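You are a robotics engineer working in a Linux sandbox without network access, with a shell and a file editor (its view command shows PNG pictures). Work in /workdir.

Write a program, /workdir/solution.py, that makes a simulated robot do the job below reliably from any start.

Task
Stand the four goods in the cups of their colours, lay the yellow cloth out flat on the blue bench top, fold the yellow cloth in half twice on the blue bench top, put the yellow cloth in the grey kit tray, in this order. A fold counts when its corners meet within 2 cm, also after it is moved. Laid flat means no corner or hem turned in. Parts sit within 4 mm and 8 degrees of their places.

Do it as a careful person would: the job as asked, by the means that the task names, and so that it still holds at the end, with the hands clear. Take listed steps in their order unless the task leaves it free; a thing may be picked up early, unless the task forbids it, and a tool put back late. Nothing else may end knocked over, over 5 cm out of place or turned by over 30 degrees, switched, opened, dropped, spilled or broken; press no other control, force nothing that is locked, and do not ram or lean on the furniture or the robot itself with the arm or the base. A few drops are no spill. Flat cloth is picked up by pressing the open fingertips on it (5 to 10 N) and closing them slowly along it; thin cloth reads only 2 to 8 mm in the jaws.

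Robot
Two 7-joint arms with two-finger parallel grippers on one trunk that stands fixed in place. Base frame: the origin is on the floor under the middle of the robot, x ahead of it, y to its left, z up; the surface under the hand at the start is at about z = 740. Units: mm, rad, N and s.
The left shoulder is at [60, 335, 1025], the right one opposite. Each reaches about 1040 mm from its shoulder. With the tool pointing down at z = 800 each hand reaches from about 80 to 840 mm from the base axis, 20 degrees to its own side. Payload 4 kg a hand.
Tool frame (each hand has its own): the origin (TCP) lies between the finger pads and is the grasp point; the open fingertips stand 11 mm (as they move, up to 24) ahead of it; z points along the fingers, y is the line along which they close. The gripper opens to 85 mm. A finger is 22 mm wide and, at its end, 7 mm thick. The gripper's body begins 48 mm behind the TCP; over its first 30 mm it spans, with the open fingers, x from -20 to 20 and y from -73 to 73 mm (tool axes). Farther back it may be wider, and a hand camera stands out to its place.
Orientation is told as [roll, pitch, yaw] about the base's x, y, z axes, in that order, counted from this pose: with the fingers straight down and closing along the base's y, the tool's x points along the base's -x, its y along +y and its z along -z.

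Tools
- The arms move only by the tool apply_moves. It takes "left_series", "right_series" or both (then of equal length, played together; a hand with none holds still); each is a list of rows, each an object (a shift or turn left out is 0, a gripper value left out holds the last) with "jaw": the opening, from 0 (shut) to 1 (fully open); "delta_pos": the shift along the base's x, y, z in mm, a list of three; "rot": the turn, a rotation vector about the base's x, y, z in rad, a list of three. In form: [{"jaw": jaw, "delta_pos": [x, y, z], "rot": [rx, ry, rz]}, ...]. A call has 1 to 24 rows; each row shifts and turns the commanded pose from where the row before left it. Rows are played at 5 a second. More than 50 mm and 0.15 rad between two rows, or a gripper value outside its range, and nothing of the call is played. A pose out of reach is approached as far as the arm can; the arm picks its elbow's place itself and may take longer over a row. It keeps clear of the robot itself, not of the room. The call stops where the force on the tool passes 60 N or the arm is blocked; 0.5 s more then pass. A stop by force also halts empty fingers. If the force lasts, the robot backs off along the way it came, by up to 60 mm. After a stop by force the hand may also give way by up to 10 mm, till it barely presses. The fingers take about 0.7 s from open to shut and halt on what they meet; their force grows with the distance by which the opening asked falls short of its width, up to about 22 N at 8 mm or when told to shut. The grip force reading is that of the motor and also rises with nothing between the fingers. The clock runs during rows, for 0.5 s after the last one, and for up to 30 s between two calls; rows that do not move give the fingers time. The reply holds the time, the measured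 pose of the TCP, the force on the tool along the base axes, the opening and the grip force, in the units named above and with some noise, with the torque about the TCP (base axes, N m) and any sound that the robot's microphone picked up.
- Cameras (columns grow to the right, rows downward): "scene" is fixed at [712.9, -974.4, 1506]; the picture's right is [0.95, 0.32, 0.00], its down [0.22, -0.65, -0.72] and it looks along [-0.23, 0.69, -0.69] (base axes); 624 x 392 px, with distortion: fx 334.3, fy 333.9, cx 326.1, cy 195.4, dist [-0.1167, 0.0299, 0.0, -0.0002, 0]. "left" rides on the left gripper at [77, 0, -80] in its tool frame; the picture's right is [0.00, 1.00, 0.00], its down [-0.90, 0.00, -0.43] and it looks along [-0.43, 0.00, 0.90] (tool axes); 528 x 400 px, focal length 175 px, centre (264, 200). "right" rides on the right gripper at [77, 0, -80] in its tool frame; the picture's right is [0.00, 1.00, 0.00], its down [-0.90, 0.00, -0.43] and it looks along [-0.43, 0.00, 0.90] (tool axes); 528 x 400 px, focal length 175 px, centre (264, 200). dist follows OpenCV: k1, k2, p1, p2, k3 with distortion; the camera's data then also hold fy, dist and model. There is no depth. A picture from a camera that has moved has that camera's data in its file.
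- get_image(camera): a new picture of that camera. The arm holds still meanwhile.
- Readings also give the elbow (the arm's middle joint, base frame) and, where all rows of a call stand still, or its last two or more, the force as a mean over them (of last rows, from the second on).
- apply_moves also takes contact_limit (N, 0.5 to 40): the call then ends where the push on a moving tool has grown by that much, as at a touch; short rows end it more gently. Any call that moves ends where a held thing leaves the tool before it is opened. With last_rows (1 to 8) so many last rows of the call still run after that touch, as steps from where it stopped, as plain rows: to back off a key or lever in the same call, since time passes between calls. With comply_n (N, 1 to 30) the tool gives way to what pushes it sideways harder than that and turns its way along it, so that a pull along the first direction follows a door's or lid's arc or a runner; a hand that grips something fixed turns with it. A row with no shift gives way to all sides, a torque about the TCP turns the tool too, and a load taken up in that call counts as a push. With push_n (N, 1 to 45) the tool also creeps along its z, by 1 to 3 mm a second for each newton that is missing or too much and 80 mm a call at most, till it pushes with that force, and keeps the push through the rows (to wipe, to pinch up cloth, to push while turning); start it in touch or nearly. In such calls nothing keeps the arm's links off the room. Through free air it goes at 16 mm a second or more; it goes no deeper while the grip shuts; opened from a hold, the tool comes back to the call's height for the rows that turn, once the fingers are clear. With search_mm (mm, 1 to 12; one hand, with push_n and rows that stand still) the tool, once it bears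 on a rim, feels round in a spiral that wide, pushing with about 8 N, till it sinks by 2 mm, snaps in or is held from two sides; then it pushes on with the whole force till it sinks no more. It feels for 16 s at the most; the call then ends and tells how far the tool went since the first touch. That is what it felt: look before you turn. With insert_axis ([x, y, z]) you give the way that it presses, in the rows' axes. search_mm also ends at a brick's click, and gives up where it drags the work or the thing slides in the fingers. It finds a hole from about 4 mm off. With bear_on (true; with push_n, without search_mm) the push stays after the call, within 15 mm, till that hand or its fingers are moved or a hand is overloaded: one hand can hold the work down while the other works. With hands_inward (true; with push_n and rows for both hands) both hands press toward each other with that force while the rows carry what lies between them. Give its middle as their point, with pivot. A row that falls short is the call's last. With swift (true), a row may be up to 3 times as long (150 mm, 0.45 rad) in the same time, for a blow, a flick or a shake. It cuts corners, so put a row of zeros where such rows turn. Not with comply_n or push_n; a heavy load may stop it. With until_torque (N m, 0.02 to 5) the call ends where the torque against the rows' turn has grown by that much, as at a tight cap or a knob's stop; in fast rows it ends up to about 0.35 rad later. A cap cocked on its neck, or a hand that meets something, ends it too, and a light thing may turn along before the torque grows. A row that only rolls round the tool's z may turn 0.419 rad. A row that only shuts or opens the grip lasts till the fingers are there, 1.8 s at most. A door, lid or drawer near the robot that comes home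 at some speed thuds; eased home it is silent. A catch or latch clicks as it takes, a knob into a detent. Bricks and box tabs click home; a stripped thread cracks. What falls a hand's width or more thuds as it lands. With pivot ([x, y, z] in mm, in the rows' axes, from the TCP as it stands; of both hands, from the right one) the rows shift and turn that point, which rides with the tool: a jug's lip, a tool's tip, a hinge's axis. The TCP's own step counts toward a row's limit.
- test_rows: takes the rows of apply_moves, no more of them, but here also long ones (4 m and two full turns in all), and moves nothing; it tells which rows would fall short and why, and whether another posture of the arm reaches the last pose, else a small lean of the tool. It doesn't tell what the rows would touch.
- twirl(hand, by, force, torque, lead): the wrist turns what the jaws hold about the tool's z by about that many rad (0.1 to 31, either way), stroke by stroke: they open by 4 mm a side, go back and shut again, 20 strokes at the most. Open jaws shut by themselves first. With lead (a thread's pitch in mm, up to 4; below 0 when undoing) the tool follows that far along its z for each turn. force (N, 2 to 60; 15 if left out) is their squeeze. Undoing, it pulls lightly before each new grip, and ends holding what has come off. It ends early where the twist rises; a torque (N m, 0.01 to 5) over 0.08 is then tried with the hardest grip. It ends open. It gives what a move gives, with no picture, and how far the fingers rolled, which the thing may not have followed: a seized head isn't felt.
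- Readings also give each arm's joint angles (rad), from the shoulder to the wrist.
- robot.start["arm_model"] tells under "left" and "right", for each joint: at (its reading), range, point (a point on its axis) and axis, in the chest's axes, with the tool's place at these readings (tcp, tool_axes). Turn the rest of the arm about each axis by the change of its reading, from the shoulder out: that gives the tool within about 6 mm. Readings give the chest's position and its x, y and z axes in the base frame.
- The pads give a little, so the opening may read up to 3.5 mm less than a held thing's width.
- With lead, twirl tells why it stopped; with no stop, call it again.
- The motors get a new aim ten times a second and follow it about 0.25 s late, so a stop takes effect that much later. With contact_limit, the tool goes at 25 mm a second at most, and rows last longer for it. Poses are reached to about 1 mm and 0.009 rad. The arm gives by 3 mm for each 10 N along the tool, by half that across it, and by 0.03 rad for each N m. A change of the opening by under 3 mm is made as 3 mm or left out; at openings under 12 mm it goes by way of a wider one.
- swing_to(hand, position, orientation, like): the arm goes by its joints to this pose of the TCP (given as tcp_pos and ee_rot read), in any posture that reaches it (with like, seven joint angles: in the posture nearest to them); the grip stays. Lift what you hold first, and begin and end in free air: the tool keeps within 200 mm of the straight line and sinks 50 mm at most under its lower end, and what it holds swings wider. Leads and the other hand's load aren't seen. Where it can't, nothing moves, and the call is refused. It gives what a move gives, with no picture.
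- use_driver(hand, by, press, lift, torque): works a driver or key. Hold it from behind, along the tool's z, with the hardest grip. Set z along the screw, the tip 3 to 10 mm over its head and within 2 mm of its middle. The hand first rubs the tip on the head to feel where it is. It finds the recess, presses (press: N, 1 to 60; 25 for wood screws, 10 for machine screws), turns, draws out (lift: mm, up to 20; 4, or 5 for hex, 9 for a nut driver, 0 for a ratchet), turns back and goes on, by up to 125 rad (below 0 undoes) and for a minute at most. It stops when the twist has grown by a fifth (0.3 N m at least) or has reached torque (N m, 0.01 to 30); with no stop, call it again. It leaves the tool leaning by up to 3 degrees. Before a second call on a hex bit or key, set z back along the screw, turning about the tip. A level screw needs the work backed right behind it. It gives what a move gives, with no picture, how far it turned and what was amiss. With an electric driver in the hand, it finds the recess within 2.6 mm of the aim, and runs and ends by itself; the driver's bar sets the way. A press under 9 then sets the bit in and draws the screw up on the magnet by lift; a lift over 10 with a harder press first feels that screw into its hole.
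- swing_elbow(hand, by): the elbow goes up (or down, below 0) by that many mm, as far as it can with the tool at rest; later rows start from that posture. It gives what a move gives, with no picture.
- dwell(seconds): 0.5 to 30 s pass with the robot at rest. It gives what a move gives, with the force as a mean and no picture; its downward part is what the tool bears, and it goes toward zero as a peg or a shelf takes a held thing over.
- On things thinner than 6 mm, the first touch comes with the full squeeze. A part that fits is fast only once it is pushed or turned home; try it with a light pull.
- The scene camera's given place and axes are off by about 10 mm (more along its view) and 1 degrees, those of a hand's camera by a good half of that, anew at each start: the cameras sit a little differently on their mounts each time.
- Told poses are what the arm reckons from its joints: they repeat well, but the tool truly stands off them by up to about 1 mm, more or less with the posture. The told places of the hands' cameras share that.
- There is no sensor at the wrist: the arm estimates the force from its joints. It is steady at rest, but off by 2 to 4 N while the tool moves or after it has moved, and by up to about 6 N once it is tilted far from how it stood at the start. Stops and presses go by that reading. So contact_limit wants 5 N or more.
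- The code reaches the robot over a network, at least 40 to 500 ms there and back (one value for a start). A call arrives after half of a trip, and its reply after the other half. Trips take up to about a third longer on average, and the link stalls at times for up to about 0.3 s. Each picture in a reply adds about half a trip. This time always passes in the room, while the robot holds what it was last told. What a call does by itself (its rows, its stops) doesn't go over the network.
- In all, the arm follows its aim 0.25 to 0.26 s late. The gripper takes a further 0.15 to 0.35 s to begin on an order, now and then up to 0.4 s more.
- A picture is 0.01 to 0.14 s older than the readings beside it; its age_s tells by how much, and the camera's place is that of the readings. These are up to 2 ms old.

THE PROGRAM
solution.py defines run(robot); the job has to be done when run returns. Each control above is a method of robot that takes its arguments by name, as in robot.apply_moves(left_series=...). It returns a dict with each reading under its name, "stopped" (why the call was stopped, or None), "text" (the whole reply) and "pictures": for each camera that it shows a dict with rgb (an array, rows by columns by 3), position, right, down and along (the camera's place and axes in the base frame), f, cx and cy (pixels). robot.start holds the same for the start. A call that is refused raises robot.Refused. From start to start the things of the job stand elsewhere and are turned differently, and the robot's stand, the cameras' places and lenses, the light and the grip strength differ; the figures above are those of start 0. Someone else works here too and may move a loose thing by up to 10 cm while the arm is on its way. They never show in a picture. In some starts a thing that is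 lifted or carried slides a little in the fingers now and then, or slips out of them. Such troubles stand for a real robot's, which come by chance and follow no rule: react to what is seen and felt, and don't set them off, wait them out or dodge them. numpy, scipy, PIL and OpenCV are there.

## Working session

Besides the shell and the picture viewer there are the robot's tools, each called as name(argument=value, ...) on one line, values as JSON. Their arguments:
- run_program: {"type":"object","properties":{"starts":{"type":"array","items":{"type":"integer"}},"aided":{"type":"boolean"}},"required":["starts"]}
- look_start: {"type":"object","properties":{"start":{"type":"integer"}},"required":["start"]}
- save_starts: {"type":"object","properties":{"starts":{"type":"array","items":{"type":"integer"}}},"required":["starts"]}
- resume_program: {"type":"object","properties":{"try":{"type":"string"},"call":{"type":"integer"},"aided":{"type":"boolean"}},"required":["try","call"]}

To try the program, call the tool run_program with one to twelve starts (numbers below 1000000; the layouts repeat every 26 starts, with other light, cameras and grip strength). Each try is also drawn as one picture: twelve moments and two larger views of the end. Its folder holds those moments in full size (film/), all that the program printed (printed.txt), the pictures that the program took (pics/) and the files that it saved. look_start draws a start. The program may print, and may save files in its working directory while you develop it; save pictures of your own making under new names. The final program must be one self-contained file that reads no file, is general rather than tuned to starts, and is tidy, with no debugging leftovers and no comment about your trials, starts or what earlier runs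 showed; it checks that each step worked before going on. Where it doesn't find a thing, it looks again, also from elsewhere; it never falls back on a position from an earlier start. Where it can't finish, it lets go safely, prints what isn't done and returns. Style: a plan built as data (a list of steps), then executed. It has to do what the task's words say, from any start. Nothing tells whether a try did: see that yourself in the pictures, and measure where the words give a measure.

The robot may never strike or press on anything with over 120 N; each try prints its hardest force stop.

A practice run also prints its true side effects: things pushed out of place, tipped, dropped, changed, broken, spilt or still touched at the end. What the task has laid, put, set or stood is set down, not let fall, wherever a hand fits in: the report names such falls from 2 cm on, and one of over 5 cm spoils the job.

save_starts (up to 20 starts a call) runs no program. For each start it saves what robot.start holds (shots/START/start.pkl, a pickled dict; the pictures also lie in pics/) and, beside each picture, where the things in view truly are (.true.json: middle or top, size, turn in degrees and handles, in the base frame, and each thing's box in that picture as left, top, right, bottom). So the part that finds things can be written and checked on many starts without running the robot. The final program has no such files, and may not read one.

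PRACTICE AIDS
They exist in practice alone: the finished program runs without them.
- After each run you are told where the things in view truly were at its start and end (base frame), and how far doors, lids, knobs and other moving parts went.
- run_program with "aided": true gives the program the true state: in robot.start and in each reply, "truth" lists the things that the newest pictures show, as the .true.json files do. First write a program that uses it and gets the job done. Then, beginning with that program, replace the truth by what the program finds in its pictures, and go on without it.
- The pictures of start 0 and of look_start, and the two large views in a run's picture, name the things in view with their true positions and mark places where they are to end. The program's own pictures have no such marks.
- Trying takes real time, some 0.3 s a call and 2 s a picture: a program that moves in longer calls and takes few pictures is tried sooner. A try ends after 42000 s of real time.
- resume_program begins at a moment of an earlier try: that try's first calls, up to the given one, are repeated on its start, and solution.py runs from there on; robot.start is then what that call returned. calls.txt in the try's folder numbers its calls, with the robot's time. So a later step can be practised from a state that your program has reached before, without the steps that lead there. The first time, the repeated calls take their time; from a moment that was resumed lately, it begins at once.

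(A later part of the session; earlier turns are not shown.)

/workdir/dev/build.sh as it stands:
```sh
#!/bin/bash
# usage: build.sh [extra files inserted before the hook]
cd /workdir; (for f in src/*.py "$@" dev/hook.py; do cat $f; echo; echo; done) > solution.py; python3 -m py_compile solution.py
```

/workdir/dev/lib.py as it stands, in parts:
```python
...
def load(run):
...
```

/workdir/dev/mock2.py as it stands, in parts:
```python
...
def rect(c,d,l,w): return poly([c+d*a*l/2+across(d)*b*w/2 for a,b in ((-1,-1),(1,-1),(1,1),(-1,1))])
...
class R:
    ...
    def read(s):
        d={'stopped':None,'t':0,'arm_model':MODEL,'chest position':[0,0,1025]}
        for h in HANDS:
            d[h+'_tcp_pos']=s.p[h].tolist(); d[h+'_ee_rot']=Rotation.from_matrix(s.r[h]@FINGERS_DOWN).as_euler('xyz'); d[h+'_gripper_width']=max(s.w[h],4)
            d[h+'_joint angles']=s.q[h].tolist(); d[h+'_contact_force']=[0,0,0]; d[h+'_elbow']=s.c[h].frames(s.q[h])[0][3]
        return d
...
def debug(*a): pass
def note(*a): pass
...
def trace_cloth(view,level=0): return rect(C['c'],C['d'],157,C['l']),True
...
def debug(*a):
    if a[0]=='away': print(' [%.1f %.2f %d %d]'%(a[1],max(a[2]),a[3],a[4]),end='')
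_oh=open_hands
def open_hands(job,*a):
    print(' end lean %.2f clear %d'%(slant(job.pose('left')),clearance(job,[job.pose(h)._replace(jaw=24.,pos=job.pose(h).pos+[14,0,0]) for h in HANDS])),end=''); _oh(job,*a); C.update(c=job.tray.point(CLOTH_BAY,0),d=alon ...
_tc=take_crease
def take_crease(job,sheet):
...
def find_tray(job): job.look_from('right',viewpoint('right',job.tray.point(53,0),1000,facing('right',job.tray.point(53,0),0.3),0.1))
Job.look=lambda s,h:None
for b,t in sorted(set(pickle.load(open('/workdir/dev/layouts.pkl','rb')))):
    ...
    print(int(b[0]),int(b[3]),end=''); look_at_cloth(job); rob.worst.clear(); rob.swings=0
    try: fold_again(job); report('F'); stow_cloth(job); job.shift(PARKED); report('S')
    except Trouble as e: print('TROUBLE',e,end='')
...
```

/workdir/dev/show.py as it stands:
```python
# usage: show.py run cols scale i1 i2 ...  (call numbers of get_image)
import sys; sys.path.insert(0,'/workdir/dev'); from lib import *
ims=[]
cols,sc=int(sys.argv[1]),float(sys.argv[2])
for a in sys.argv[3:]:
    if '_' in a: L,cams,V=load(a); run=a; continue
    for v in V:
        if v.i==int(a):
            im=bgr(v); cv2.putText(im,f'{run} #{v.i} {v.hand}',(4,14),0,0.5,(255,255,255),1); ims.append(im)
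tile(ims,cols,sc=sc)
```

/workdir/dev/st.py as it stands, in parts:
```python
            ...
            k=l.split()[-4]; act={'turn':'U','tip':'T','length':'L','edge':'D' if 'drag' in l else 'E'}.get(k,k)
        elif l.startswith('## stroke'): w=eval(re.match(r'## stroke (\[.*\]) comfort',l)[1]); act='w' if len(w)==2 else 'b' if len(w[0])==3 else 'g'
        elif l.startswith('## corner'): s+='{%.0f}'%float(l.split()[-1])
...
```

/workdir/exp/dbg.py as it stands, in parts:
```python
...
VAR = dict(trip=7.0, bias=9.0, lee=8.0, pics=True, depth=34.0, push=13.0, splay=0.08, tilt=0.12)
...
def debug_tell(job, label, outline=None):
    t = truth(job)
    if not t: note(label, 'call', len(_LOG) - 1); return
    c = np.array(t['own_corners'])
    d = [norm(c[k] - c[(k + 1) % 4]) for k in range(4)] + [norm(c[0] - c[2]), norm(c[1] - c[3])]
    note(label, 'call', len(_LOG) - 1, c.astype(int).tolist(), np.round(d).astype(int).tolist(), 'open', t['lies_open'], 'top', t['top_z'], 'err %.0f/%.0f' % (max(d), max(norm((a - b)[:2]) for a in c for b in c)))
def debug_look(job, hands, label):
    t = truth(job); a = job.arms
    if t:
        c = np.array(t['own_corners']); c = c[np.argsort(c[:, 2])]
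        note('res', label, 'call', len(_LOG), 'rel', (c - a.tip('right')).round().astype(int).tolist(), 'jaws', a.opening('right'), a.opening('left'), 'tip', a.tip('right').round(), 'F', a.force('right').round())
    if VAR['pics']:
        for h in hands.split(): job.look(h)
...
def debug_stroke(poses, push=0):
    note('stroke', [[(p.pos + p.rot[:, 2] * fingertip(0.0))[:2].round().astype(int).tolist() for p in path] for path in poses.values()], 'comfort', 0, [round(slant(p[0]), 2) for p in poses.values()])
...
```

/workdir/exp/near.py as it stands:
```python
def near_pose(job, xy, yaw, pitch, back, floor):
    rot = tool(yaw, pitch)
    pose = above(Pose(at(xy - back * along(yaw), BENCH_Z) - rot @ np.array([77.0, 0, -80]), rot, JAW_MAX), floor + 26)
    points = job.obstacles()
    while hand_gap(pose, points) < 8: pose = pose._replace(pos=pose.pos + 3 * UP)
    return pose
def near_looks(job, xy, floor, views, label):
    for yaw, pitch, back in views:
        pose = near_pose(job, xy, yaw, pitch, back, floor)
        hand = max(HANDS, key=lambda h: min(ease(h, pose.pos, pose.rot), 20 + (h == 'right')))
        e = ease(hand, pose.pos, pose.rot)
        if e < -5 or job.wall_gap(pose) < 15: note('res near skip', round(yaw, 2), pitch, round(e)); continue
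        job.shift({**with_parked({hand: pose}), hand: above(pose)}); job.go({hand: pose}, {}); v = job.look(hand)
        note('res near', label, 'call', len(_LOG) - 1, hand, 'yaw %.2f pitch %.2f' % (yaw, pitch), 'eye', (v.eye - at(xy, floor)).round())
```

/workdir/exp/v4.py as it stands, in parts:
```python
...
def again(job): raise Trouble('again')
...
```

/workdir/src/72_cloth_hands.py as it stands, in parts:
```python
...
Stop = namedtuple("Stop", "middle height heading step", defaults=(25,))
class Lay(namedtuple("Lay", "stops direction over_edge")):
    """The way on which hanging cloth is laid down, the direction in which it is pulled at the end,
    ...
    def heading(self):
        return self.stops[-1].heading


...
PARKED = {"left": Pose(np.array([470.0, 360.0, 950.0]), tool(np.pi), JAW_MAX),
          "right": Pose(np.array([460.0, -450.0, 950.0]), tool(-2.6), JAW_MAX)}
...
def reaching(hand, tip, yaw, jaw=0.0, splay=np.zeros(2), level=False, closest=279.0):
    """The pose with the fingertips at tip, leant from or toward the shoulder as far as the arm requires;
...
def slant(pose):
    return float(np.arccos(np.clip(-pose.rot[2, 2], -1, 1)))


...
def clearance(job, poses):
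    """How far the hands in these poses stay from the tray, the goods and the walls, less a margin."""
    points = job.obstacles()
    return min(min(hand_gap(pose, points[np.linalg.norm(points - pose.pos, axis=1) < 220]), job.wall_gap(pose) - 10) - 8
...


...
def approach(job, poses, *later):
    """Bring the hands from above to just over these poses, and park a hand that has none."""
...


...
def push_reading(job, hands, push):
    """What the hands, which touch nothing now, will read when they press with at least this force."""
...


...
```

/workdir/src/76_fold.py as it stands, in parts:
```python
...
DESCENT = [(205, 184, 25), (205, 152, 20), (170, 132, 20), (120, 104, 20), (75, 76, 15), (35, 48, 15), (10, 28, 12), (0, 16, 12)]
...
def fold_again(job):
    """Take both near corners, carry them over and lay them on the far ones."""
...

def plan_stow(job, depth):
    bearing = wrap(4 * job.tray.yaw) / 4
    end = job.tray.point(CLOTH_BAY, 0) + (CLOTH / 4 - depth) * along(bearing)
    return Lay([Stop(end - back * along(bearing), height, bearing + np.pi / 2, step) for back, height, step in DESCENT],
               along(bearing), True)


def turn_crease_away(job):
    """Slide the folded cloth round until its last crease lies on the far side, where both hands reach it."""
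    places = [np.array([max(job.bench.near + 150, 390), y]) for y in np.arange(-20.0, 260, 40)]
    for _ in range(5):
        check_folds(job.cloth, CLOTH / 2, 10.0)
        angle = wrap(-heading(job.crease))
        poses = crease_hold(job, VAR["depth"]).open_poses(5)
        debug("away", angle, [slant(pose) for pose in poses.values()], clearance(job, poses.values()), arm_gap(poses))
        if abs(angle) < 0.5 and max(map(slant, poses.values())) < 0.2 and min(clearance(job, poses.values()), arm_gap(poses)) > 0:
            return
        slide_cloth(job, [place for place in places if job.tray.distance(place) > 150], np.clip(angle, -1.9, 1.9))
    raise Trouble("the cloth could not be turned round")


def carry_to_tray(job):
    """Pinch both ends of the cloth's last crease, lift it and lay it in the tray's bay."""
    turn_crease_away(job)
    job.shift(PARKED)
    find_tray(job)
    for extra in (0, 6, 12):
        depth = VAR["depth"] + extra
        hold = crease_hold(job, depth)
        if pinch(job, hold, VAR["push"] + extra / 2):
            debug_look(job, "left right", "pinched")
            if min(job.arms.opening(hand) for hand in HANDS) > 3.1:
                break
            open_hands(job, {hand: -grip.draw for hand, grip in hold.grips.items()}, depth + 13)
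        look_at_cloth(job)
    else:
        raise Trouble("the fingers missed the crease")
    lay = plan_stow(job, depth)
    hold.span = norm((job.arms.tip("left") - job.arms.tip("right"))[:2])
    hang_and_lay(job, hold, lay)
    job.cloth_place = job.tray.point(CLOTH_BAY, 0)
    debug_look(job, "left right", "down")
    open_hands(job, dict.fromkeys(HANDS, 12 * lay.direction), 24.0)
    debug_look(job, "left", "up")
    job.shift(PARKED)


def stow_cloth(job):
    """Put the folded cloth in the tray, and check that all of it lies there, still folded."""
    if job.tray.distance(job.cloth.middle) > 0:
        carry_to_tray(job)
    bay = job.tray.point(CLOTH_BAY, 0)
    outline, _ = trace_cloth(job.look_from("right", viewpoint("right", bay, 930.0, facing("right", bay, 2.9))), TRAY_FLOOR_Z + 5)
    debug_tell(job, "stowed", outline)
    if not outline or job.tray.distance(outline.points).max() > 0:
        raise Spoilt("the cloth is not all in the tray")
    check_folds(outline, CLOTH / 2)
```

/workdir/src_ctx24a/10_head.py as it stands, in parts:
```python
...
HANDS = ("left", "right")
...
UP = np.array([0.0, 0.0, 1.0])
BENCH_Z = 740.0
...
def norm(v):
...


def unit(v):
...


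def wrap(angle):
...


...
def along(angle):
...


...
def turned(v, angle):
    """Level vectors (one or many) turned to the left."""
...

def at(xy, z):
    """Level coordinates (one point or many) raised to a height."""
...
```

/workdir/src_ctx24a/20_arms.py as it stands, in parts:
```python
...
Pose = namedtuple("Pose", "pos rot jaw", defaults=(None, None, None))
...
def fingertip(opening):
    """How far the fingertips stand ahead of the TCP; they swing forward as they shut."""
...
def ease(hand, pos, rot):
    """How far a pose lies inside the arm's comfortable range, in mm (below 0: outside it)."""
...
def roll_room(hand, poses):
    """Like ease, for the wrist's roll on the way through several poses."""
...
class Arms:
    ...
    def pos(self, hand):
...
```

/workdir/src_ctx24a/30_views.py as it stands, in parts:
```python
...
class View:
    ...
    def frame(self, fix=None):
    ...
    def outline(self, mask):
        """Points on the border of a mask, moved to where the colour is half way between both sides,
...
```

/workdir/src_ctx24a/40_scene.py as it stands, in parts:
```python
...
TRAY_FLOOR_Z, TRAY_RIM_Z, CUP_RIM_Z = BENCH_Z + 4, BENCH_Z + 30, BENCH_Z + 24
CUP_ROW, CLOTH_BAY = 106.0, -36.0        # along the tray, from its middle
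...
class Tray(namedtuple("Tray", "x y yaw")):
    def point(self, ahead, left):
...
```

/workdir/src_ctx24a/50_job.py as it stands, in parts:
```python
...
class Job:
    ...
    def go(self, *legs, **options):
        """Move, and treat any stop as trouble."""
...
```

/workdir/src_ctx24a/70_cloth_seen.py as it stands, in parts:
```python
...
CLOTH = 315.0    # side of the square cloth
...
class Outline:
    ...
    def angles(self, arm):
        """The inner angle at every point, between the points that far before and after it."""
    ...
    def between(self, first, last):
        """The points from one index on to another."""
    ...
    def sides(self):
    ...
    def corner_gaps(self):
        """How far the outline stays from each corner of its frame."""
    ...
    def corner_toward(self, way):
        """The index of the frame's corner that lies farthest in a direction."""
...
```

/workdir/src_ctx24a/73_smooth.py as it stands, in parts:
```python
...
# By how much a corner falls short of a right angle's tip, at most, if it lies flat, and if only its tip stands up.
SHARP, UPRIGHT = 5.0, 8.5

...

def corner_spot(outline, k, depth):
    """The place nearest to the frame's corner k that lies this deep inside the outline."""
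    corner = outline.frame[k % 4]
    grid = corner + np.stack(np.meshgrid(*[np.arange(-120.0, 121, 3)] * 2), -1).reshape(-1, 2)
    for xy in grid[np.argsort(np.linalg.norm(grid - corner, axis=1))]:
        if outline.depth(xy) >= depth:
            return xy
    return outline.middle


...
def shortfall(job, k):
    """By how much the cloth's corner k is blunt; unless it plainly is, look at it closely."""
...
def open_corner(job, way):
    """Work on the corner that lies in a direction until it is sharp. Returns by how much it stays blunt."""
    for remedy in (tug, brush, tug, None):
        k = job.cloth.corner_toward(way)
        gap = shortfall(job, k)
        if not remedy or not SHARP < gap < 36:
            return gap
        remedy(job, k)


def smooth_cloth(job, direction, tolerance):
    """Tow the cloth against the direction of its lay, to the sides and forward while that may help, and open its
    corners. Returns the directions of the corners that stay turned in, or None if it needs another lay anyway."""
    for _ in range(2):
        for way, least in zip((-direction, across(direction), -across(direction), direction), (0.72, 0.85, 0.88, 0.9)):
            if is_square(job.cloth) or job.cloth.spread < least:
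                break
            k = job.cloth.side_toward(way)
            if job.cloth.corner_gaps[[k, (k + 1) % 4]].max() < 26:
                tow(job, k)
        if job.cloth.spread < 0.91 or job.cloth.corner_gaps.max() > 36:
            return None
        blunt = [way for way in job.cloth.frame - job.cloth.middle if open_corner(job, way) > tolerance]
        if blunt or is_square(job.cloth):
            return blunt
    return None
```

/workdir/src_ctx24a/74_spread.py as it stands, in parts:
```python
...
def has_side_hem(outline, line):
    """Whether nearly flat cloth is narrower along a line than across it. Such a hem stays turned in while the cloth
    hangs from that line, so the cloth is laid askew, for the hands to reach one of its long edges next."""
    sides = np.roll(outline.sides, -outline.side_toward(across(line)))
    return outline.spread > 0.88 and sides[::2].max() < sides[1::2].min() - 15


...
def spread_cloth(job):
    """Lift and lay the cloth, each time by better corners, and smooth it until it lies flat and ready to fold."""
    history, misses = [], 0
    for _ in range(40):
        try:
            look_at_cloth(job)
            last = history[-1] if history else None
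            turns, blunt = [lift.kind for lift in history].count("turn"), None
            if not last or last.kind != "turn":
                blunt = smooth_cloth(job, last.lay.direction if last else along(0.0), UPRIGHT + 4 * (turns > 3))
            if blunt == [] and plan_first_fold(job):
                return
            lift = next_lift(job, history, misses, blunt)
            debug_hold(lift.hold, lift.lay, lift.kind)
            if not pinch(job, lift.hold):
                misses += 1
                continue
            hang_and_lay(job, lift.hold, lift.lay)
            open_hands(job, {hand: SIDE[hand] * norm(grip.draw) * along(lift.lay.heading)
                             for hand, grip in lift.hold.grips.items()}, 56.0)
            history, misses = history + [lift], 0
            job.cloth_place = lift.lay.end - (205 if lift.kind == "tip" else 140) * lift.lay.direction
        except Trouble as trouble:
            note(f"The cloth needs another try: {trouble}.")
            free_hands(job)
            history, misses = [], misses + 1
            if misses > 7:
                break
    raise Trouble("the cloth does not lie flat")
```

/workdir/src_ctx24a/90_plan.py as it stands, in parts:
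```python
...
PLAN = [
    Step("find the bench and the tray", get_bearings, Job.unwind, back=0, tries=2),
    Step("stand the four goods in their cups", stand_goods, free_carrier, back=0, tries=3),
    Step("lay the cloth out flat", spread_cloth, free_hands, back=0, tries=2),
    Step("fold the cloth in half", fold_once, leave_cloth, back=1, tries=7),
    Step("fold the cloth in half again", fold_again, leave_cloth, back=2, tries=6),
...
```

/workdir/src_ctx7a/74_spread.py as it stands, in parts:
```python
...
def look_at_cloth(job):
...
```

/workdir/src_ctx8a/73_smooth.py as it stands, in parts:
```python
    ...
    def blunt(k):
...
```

View /workdir/view/a.png

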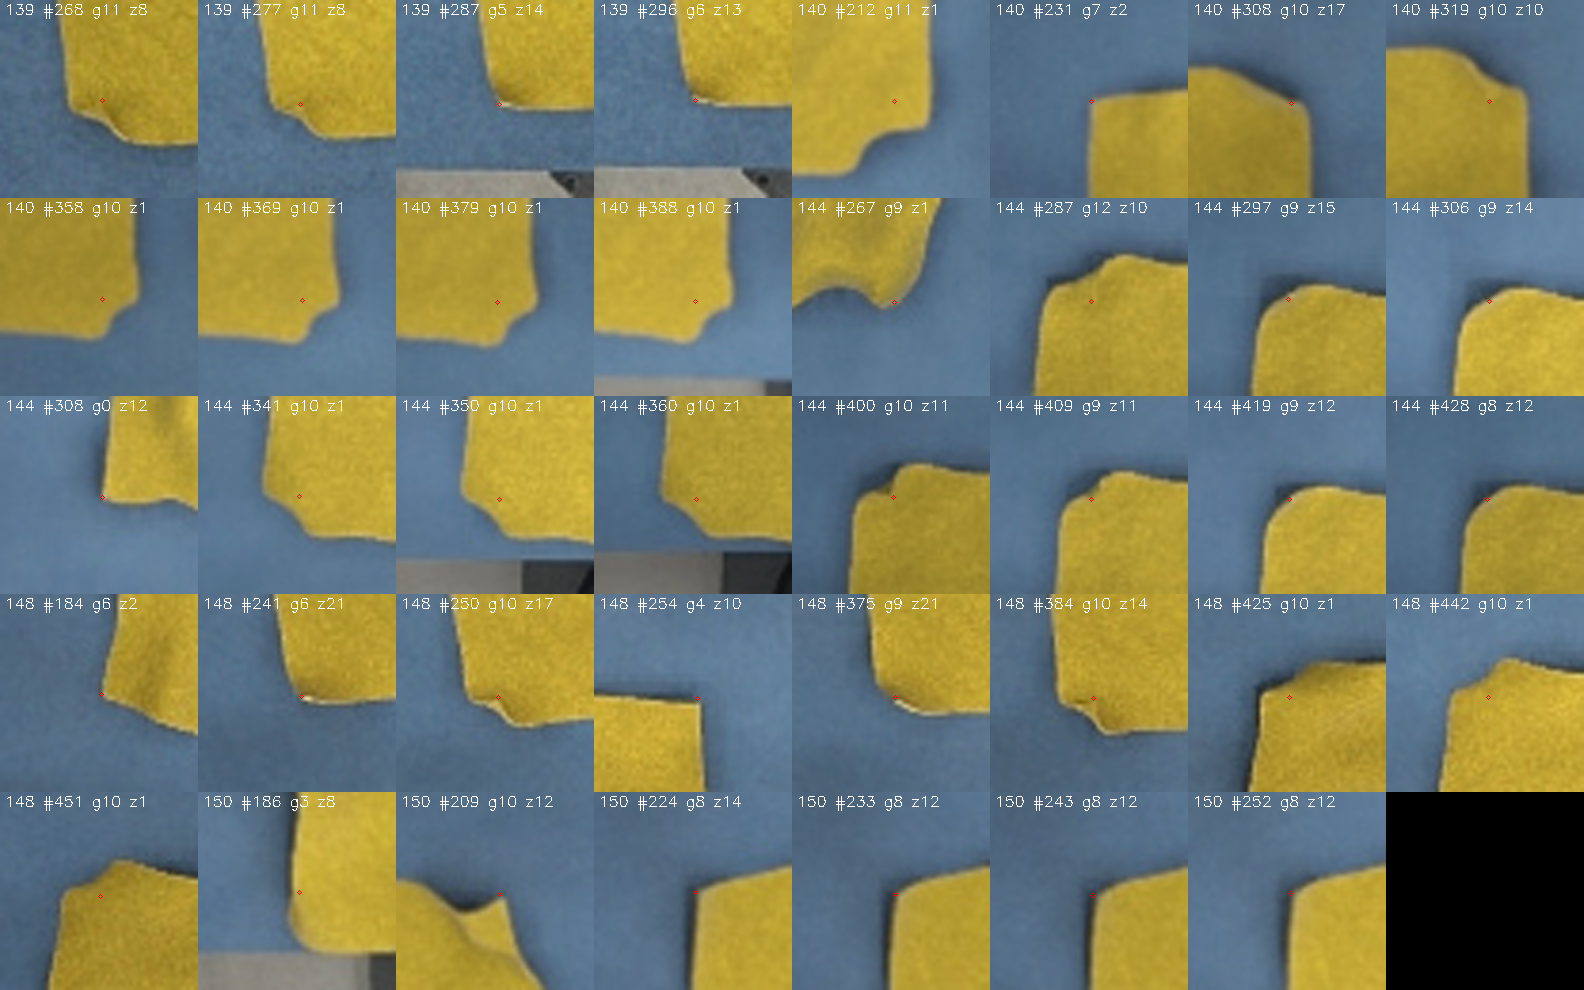

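```bash
cd /workdir && grep -E "^## seen" runs/099_start149/dbg.txt | awk '{print $4}' | tail -22 | tr '\n' ' '; python3 dev/show.py 4 0.75 099_start149 $(grep -E "^## seen" runs/099_start149/dbg.txt | awk '{print $4}' | tail -18 | sed -n '1p;2p;5p;9p;11p;15p;16p;18p' | tr '\n' ' '); grep "square?" runs/099_start149/dbg.txt | tail -4
```

```text
264 274 286 297 306 315 322 338 345 356 366 375 390 404 421 432 442 451 467 474 481 488     square? 0.92 [315.21 290.57 310.46 287.18] [3.56 2.83 2.07 5.33] 18.92
    square? 0.92 [315.21 290.57 310.46 287.18] [3.56 2.83 2.07 5.33] 18.92
    square? 0.93 [314.27 303.78 313.12 280.38] [1.87 1.98 1.33 4.48] 12.65
    square? 0.93 [314.27 303.78 313.12 280.38] [1.87 1.98 1.33 4.48] 12.65
```

View /workdir/view/a.png

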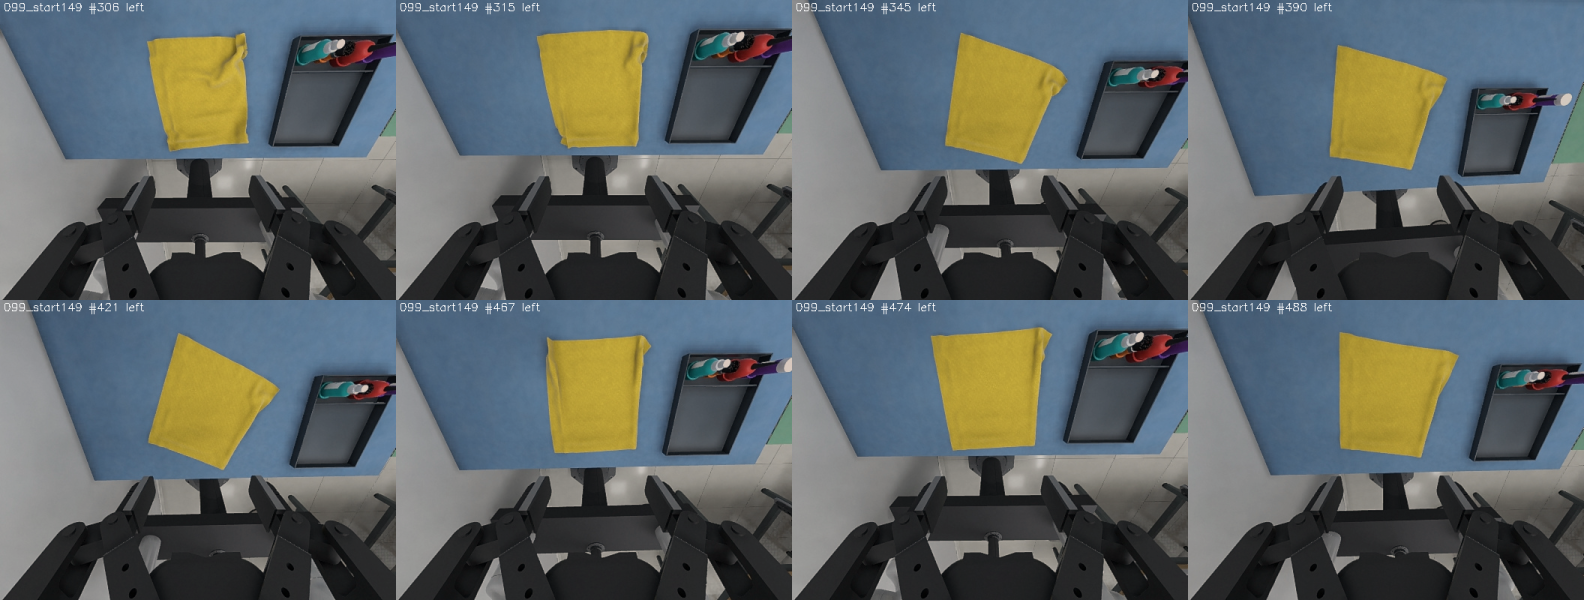

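```bash
cd /workdir && cat > /tmp/g.py <<'E'
import sys,re; sys.path.insert(0,'/workdir/dev'); from lib import *
rows=[]
for d in sorted(glob.glob('/workdir/runs/09[89]_*')):
    L,cams,V=load(os.path.basename(d)); V={v.i:v for v in V}; last=None; act=None
    for l in open(d+'/dbg.txt'):
        m=re.match(r'## seen call (\d+)',l)
        if m:
            o=trace_cloth(V[int(m[1])])[0]
            if act is not None and len(act)==1:
                k=np.linalg.norm(last.frame-act[0][-1],axis=1).argmin(); out=unit(last.frame[k]-last.middle); i=np.argmax(last.points@out)
                k2=o.corner_toward(out)
                rows.append(('g' if len(act[0])==2 else 'b',round(float(minimum_filter1d(last.angles(10.),5,mode='wrap')[i]),2),d[-3:],round(last.corner_gaps[k]),round(o.corner_gaps[k2])))
            last=o; act=None
        elif l.startswith('## stroke'): act=eval(re.match(r'## stroke (\[.*\]) comfort',l)[1])
for kind in 'gb': print(kind,' | '.join('%.2f %s %d>%d'%r[1:] for r in sorted(rows) if r[0]==kind))
E
python3 /tmp/g.py
```

```text
g 1.81 150 4>5 | 1.83 143 13>5 | 1.84 150 13>8 | 1.94 149 5>5 | 1.95 136 12>12 | 1.95 149 5>4 | 1.98 144 12>4 | 2.02 150 5>5 | 2.03 149 9>3 | 2.04 140 12>11 | 2.06 148 13>14 | 2.06 149 5>4 | 2.07 143 9>9 | 2.08 143 9>9 | 2.10 143 11>11 | 2.12 150 23>6 | 2.13 140 7>12 | 2.13 148 9>4 | 2.17 148 31>30 | 2.18 148 4>9 | 2.22 148 30>30 | 2.23 138 7>4 | 2.27 139 6>7 | 2.27 148 13>14 | 2.29 144 7>7 | 2.30 144 6>6 | 2.33 140 12>15 | 2.33 140 16>15 | 2.35 148 31>29 | 2.36 139 15>16 | 2.39 139 15>15 | 2.41 139 13>12 | 2.44 144 10>8 | 2.44 148 7>10 | 2.45 144 12>17 | 2.47 140 12>12 | 2.48 140 12>12 | 2.49 144 14>12 | 2.51 144 15>13 | 2.59 150 33>25 | 2.60 124 12>4 | 2.65 145 10>11 | 2.73 148 29>30 | 3.02 148 29>29 | 3.04 148 27>29
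b 1.95 149 4>5 | 1.99 140 11>10 | 2.01 150 5>5 | 2.02 150 25>13 | 2.05 149 3>5 | 2.11 143 9>9 | 2.16 148 30>30 | 2.24 140 15>7 | 2.28 148 14>13 | 2.29 144 13>7 | 2.39 139 15>15 | 2.45 144 12>12 | 2.48 140 12>12 | 2.50 144 8>6 | 2.51 139 12>6 | 2.53 140 15>18 | 2.67 145 11>6 | 3.00 148 29>29 | 3.03 148 29>7 | 3.05 148 30>4
```

```bash
cd /workdir && python3 - <<'E'
import sys; sys.path.insert(0,'/workdir/dev'); from ed import Ed
with Ed('src/73_smooth.py') as e:
    e.rep('''def corner_spot(outline, k, depth):''','''def plan_unhook(job, hinge, outward):
    """The hand that best pinches a flap at its hinge, and its poses: open, shut, and along an arc over the cloth."""
    def comfort(option):
        hand, poses = option
        return (min(30.0, 3 * clearance(job, poses), roll_room(hand, poses), *(ease(hand, pose.pos, pose.rot) for pose in poses))
                - 60 * slant(poses[0]) - 10 * (hand == "right"))

    def poses_for(hand, yaw):
        rot = max((reaching(hand, tip, yaw, level=True) for tip in tips), key=slant).rot
        return [Pose(tip - rot[:, 2] * fingertip(jaw), rot, jaw) for tip, jaw in zip(tips, [36.0] + [0.0] * 7)]

    tips = [at(hinge - 17 * outward, BENCH_Z + 5)]
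    tips += [at(hinge - 55 * (1 - np.cos(angle)) * outward, BENCH_Z + 5 + 48 * np.sin(angle)) for angle in np.linspace(0, 3.0, 7)]
    option = max(((hand, poses_for(hand, heading(outward) + way * np.pi / 2)) for hand in HANDS for way in (1, -1)), key=comfort)
    return option if comfort(option) > -45 else (None, [])


def unhook(job, k):
    """Take the crease out of a small flap on top of the cloth's corner k by bending it the other way: sweep the flap up
    between the fingers, peel the corner back by it, press it down there and lay it out again."""
    outward = unit(job.cloth.frame[k] - job.cloth.middle)
    hinge = job.cloth.frame[k] + ((job.cloth.points - job.cloth.frame[k]) @ outward).max() * outward
    hand, poses = plan_unhook(job, hinge, outward)
    if not hand:
        return
    debug_stroke({hand: poses})
    approach(job, {hand: poses[0]}, {hand: poses[-1]})
    job.go({hand: Pose(), "rows": 5}, push_n=push_reading(job, [hand], 3.0))
    offset = (job.arms.pos(hand)[2] + 2.5 - poses[0].pos[2]) * UP
    start, shut, *arc = (pose._replace(pos=pose.pos + offset) for pose in poses)
    debug_look(job, hand, "hook0")
    job.go(*({hand: Pose(start.pos + share * (shut.pos - start.pos), None, (1 - share) * start.jaw)}
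             for share in np.linspace(0, 1, 5)), {"rows": 4})
    debug_look(job, hand, "hook1")
    job.go(*({hand: pose, "step": 15} for pose in arc))
    job.go({hand: Pose(), "rows": 6}, push_n=push_reading(job, [hand], 6.0))
    debug_look(job, hand, "hook2")
    job.go(*({hand: pose, "step": 15} for pose in arc[::-1] + [Pose(shut.pos + at(6 * outward, 3.0))]))
    open_hands(job, {hand: 14 * outward}, 20.0)
    debug_look(job, hand, "hook3")
    look_at_cloth(job)


def corner_spot(outline, k, depth):''')
    e.between('    for remedy in (tug, brush, tug, None):','def smooth_cloth','''    before = {}
    while True:
        k = job.cloth.corner_toward(way)
        gap = shortfall(job, k)
        tip = np.argmax(job.cloth.points @ (job.cloth.frame[k] - job.cloth.middle))
        pointed = minimum_filter1d(job.cloth.angles(10.0), 5, mode="wrap")[tip] < 2.25
        remedies = [tug] * int(pointed and unhook not in before) + [brush if gap > 14 else unhook]
        remedy = next((each for each in remedies if gap < before.get(each, np.inf) - 2), None)
        if not remedy or not SHARP < gap < 36:
            return gap
        before[remedy] = gap
        remedy(job, k)


''')
    e.rep('''    """Work on the corner that lies in a direction until it is sharp. Returns by how much it stays blunt."""''','''    """Work on the corner that lies in a direction until it is sharp, repeating a remedy only while things improve.
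    Returns by how much it stays blunt."""''')
    e.rep("SHARP, UPRIGHT = 5.0, 8.5","SHARP, UPRIGHT = 5.0, 7.0")
with Ed('src/74_spread.py') as e:
    e.rep("sides[::2].max() < sides[1::2].min() - 15","sides[::2].mean() < sides[1::2].mean() - 15")
    e.rep("UPRIGHT + 4 * (turns > 3))","UPRIGHT + max(turns - 1, 0))")
with Ed('src/76_fold.py') as e:
    e.between("def plan_stow(","def turn_crease_away(",'''def plan_stow(job, hold, depth):
    """The lay in the tray's bay, as near to its middle as the goods leave room for the hands."""
    def lay(short, aside):
        end = job.tray.point(CLOTH_BAY, 0) + turned([CLOTH / 4 - depth - short, aside], bearing)
        return Lay([Stop(end - back * along(bearing), height, bearing + np.pi / 2, step) for back, height, step in DESCENT],
                   along(bearing), True)

    def merit(shift):
        *stops, last = lay(*shift).stops
        poses = [pose._replace(jaw=24.0) for stop in stops + [last, last._replace(middle=last.middle + 15 * along(bearing))]
                 for pose in hold.poses(stop).values()]
        return min(clearance(job, poses), -2.0) - 0.1 * norm(shift)

    bearing = wrap(4 * job.tray.yaw) / 4
    shift = max(itertools.product((0, 5, 10, -5), (0, 10, -10)), key=merit)
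    debug("stow", shift, merit(shift))
    return lay(*shift)


''')
    e.rep('''    lay = plan_stow(job, depth)
    hold.span = norm((job.arms.tip("left") - job.arms.tip("right"))[:2])
''','''    hold.span = norm((job.arms.tip("left") - job.arms.tip("right"))[:2])
    lay = plan_stow(job, hold, depth)
''')
    e.rep('''    turn_crease_away(job)
    job.shift(PARKED)
''','''    turn_crease_away(job)
    debug_near(job, job.cloth, BENCH_Z)
    job.shift(PARKED)
''')
    e.rep('''    debug_tell(job, "stowed", outline)
''','''    debug_tell(job, "stowed", outline)
    debug_near(job, outline, TRAY_FLOOR_Z)
''')
s=open('/workdir/dev/mock2.py').read()
s=s.replace("    if a[0]=='away'","    if a[0]=='stow': print(' stow',a[1],round(a[2]),end='')\n    if a[0]=='awayx'")
s=s.replace("def open_hands(job,*a):\n","def open_hands(job,*a):\n    if len(a[0])==1: print(' %s%.2f'%(list(a[0])[0][0],slant(job.pose(list(a[0])[0]))),end=''); return _oh(job,*a)\n")
s=s.replace("    try: fold_again(job)","""    if os.environ.get('H'):
        _t=trace_cloth; c=np.array([b[0]+205,max(t[1]+108+200,0) if t[2]==0 else 240.]); trace_cloth=lambda *a:(rect(c,along(0.1),315,315),True)
        for k in range(4): look_at_cloth(job); unhook(job,k)
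        trace_cloth=_t; print(); continue
    try: fold_again(job)""")
s=s.replace("Job.look=lambda s,h:None","Job.look=lambda s,h:type('V',(),dict(eye=np.zeros(3)))")
open('/workdir/dev/mock2.py','w').write(s)
s=open('/workdir/dev/st.py').read().replace("'b' if len(w[0])==3 else 'g'","'b' if len(w[0])==3 else 'g' if len(w[0])==2 else 'h'"); open('/workdir/dev/st.py','w').write(s)
E
cat >> exp/near.py <<'E'
def debug_near(job, outline, floor):
    if not outline: return
    c = outline.tips[outline.corner_toward(np.array([-1.0, 1.0]))]; d = heading(outline.middle - c); c = c + 8 * along(d)
    near_looks(job, c, floor, [(d - 0.55, -0.6, 45), (d, -0.6, 48), (d + 0.55, -0.6, 45)], 'bench' if floor == BENCH_Z else 'tray')
E
cat > exp/v.py <<'E'
_LIMIT = 1000
_stow = PLAN[5].action
def stow_var(job):
    k = int(abs(job.robot.start['left_tcp_pos'][0]) * 10) % 4
    VAR.update(tilt=(0.12, 0.18)[k % 2], depth=(34.0, 29.0)[k // 2]); note('variant', VAR['tilt'], VAR['depth']); _stow(job)
PLAN[5] = PLAN[5]._replace(action=stow_var)
E
dev/build.sh exp/dbg.py exp/near.py exp/v.py && (H=1 python3 dev/mock2.py > /tmp/h.txt 2>&1 & python3 dev/mock2.py; wait; cat /tmp/h.txt)
```

```text
216 544  pinched {'lq2': 15, 'lj4': 12}  y0 243 lean 0.24  down {'rj5': 9}  stow (10, 0) -4  down {'rq2': 0}  end lean 0.08 clear -2
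216 544  pinched {'lj4': 13}  y0 203 lean 0.24 stow (0, 0) -2  down {'rq2': -14}  end lean 0.08 clear 2
266 494 y0 173 lean 0.16 stow (0, 0) -2  down {'rq2': 5}  end lean 0.12 clear 2
266 544 y0 173 lean 0.16 stow (0, 0) -2  down {'rq2': 1}  end lean 0.08 clear 2
316 494 y0 113 lean 0.08 stow (0, 0) -2 end lean 0.23 clear 2
316 544 y0 113 lean 0.08 stow (0, 0) -2  down {'rq2': 13}  end lean 0.11 clear 2
316 644 y0 143 lean 0.08 stow (0, 0) -2  down {'rq2': 13}  end lean 0.08 clear 2
366 494 y0 3 lean 0.00 stow (0, 0) -2 end lean 0.31 clear 2  S {'rq6': 12} 
366 544 y0 43 lean 0.00  pinched {'lq2': 1}  stow (0, 0) -2 end lean 0.19 clear 2
366 594 y0 93 lean 0.00 stow (0, 0) -2 end lean 0.11 clear 2
416 494 y0 3 lean 0.00  pinched {'lq2': -1}  stow (0, 0) -2 end lean 0.42 clear 2
416 544 y0 43 lean 0.00  pinched {'lq2': -1}  stow (0, 0) -2 end lean 0.30 clear 2
416 644 y0 143 lean 0.00 stow (0, 0) -2 end lean 0.11 clear 2
216 544 r0.12 r0.00 l0.00 l0.00
216 544 r0.00 l0.00 r0.00 l0.00
266 494 r0.00 l0.00 r0.00 l0.00
266 544 r0.00 l0.00 r0.00 l0.00
316 494 r0.00 l0.00 r0.00 l0.00
316 544 r0.00 l0.00 r0.00 l0.00
316 644 r0.00 l0.00 r0.00 l0.00
366 494 l0.00 l0.00 r0.00 l0.00
366 544 l0.00 l0.00 r0.04 l0.00
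366 594  hook0 {'lq2': 0}   hook1 {'lq2': 0}   hook2 {'lq2': 0}  r0.00  hook3 {'lq2': 0}   hook0 {'lq2': 0}  l0.00 r0.08 l0.00
416 494 l0.00 l0.00 r0.20 l0.04
416 544 l0.00 l0.00 r0.20 l0.04
416 644 l0.00 l0.00 r0.32 l0.00
```

```bash
cd /workdir && cp -r src src_ctx25a && dev/build.sh exp/dbg.py exp/near.py exp/v.py && wc -l solution.py && cat exp/v.py && cat dev/hook.py | head -60
```

```text
2879 solution.py
_LIMIT = 1000
_stow = PLAN[5].action
def stow_var(job):
    k = int(abs(job.robot.start['left_tcp_pos'][0]) * 10) % 4
    VAR.update(tilt=(0.12, 0.18)[k % 2], depth=(34.0, 29.0)[k // 2]); note('variant', VAR['tilt'], VAR['depth']); _stow(job)
PLAN[5] = PLAN[5]._replace(action=stow_var)
# ======== dev only
import pickle as _pk, time as _tm, traceback as _tb
np.set_printoptions(precision=2, suppress=True, linewidth=220)
_f = open('dbg.txt', 'w'); _LOG = []
def _fmt(x):
    if isinstance(x, (float, np.floating)): return '%.2f' % x
    if isinstance(x, (Tray, Bench)): return str(np.array(x))
    return str(x)
def debug(*a): print('   ', *map(_fmt, a), file=_f, flush=True)
def note(*a): print('##', *map(_fmt, a), file=_f, flush=True)
class _Rec:
    def __init__(s, r): s._r = r; s.start = r.start; s.Refused = r.Refused; _LOG.append(('start', r.start, {}))
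    def __getattr__(s, n):
        def f(**k):
            t = _tm.time(); r = getattr(s._r, n)(**k); _LOG.append((n, r, k))
            o = {a: b for a, b in k.items() if 'series' not in a}
            if 'left_tcp_pos' in r:
                hs = [h for h in HANDS if h + '_series' in k or k.get('hand') == h]
                print(len(_LOG) - 1, 't%.1f' % r['t'], n if n != 'apply_moves' else 'mv%d' % len(k[hs[0] + '_series']), o or '',
                      *['%s%s w%.1f F%s e%d' % (h[0], np.round(r[h + '_tcp_pos']).astype(int).tolist(), r[h + '_gripper_width'], np.round(r[h + '_contact_force']).astype(int).tolist(), r[h + '_elbow'][1]) for h in hs],
                      r['stopped'] or '', *[f'{a}: {b}' for a, b in r.items() if 'reach' in a or 'sound' in a or 'heard' in a], file=_f, flush=True)
            else: print(len(_LOG) - 1, n, o, file=_f, flush=True)
            if r.get('t', 0) > globals().get('_LIMIT', 1e9): raise RuntimeError('dev time limit')
            return r
        return f
_run = run
_JOBS = []; _init0 = Job.__init__
def _init1(self, robot): _JOBS.append(self); _init0(self, robot)
Job.__init__ = _init1
def run(robot):
    t = _tm.time()
    try: _run(_Rec(robot))
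    except Exception: print(_tb.format_exc(), file=_f, flush=True); print('CRASH')
    finally:
        print('wall %.0f cpu %.0f' % (_tm.time() - t, _tm.process_time()), file=_f, flush=True)
        for _, r, _k in _LOG:
            for p in (r.get('pictures') or {}).values():
                if 'rgb' in p: p['jpg'] = cv2.imencode('.jpg', p.pop('rgb')[..., ::-1], [cv2.IMWRITE_JPEG_QUALITY, 96, cv2.IMWRITE_JPEG_SAMPLING_FACTOR, cv2.IMWRITE_JPEG_SAMPLING_FACTOR_444])[1].tobytes()
        _pk.dump(_LOG, open('log.pkl', 'wb'))
        j = _JOBS[0]
        _pk.dump(dict(cams={h: vars(c) for h, c in j.cameras.items()}, bench=tuple(j.bench), tray=tuple(j.tray)), open('job.pkl', 'wb'))
```

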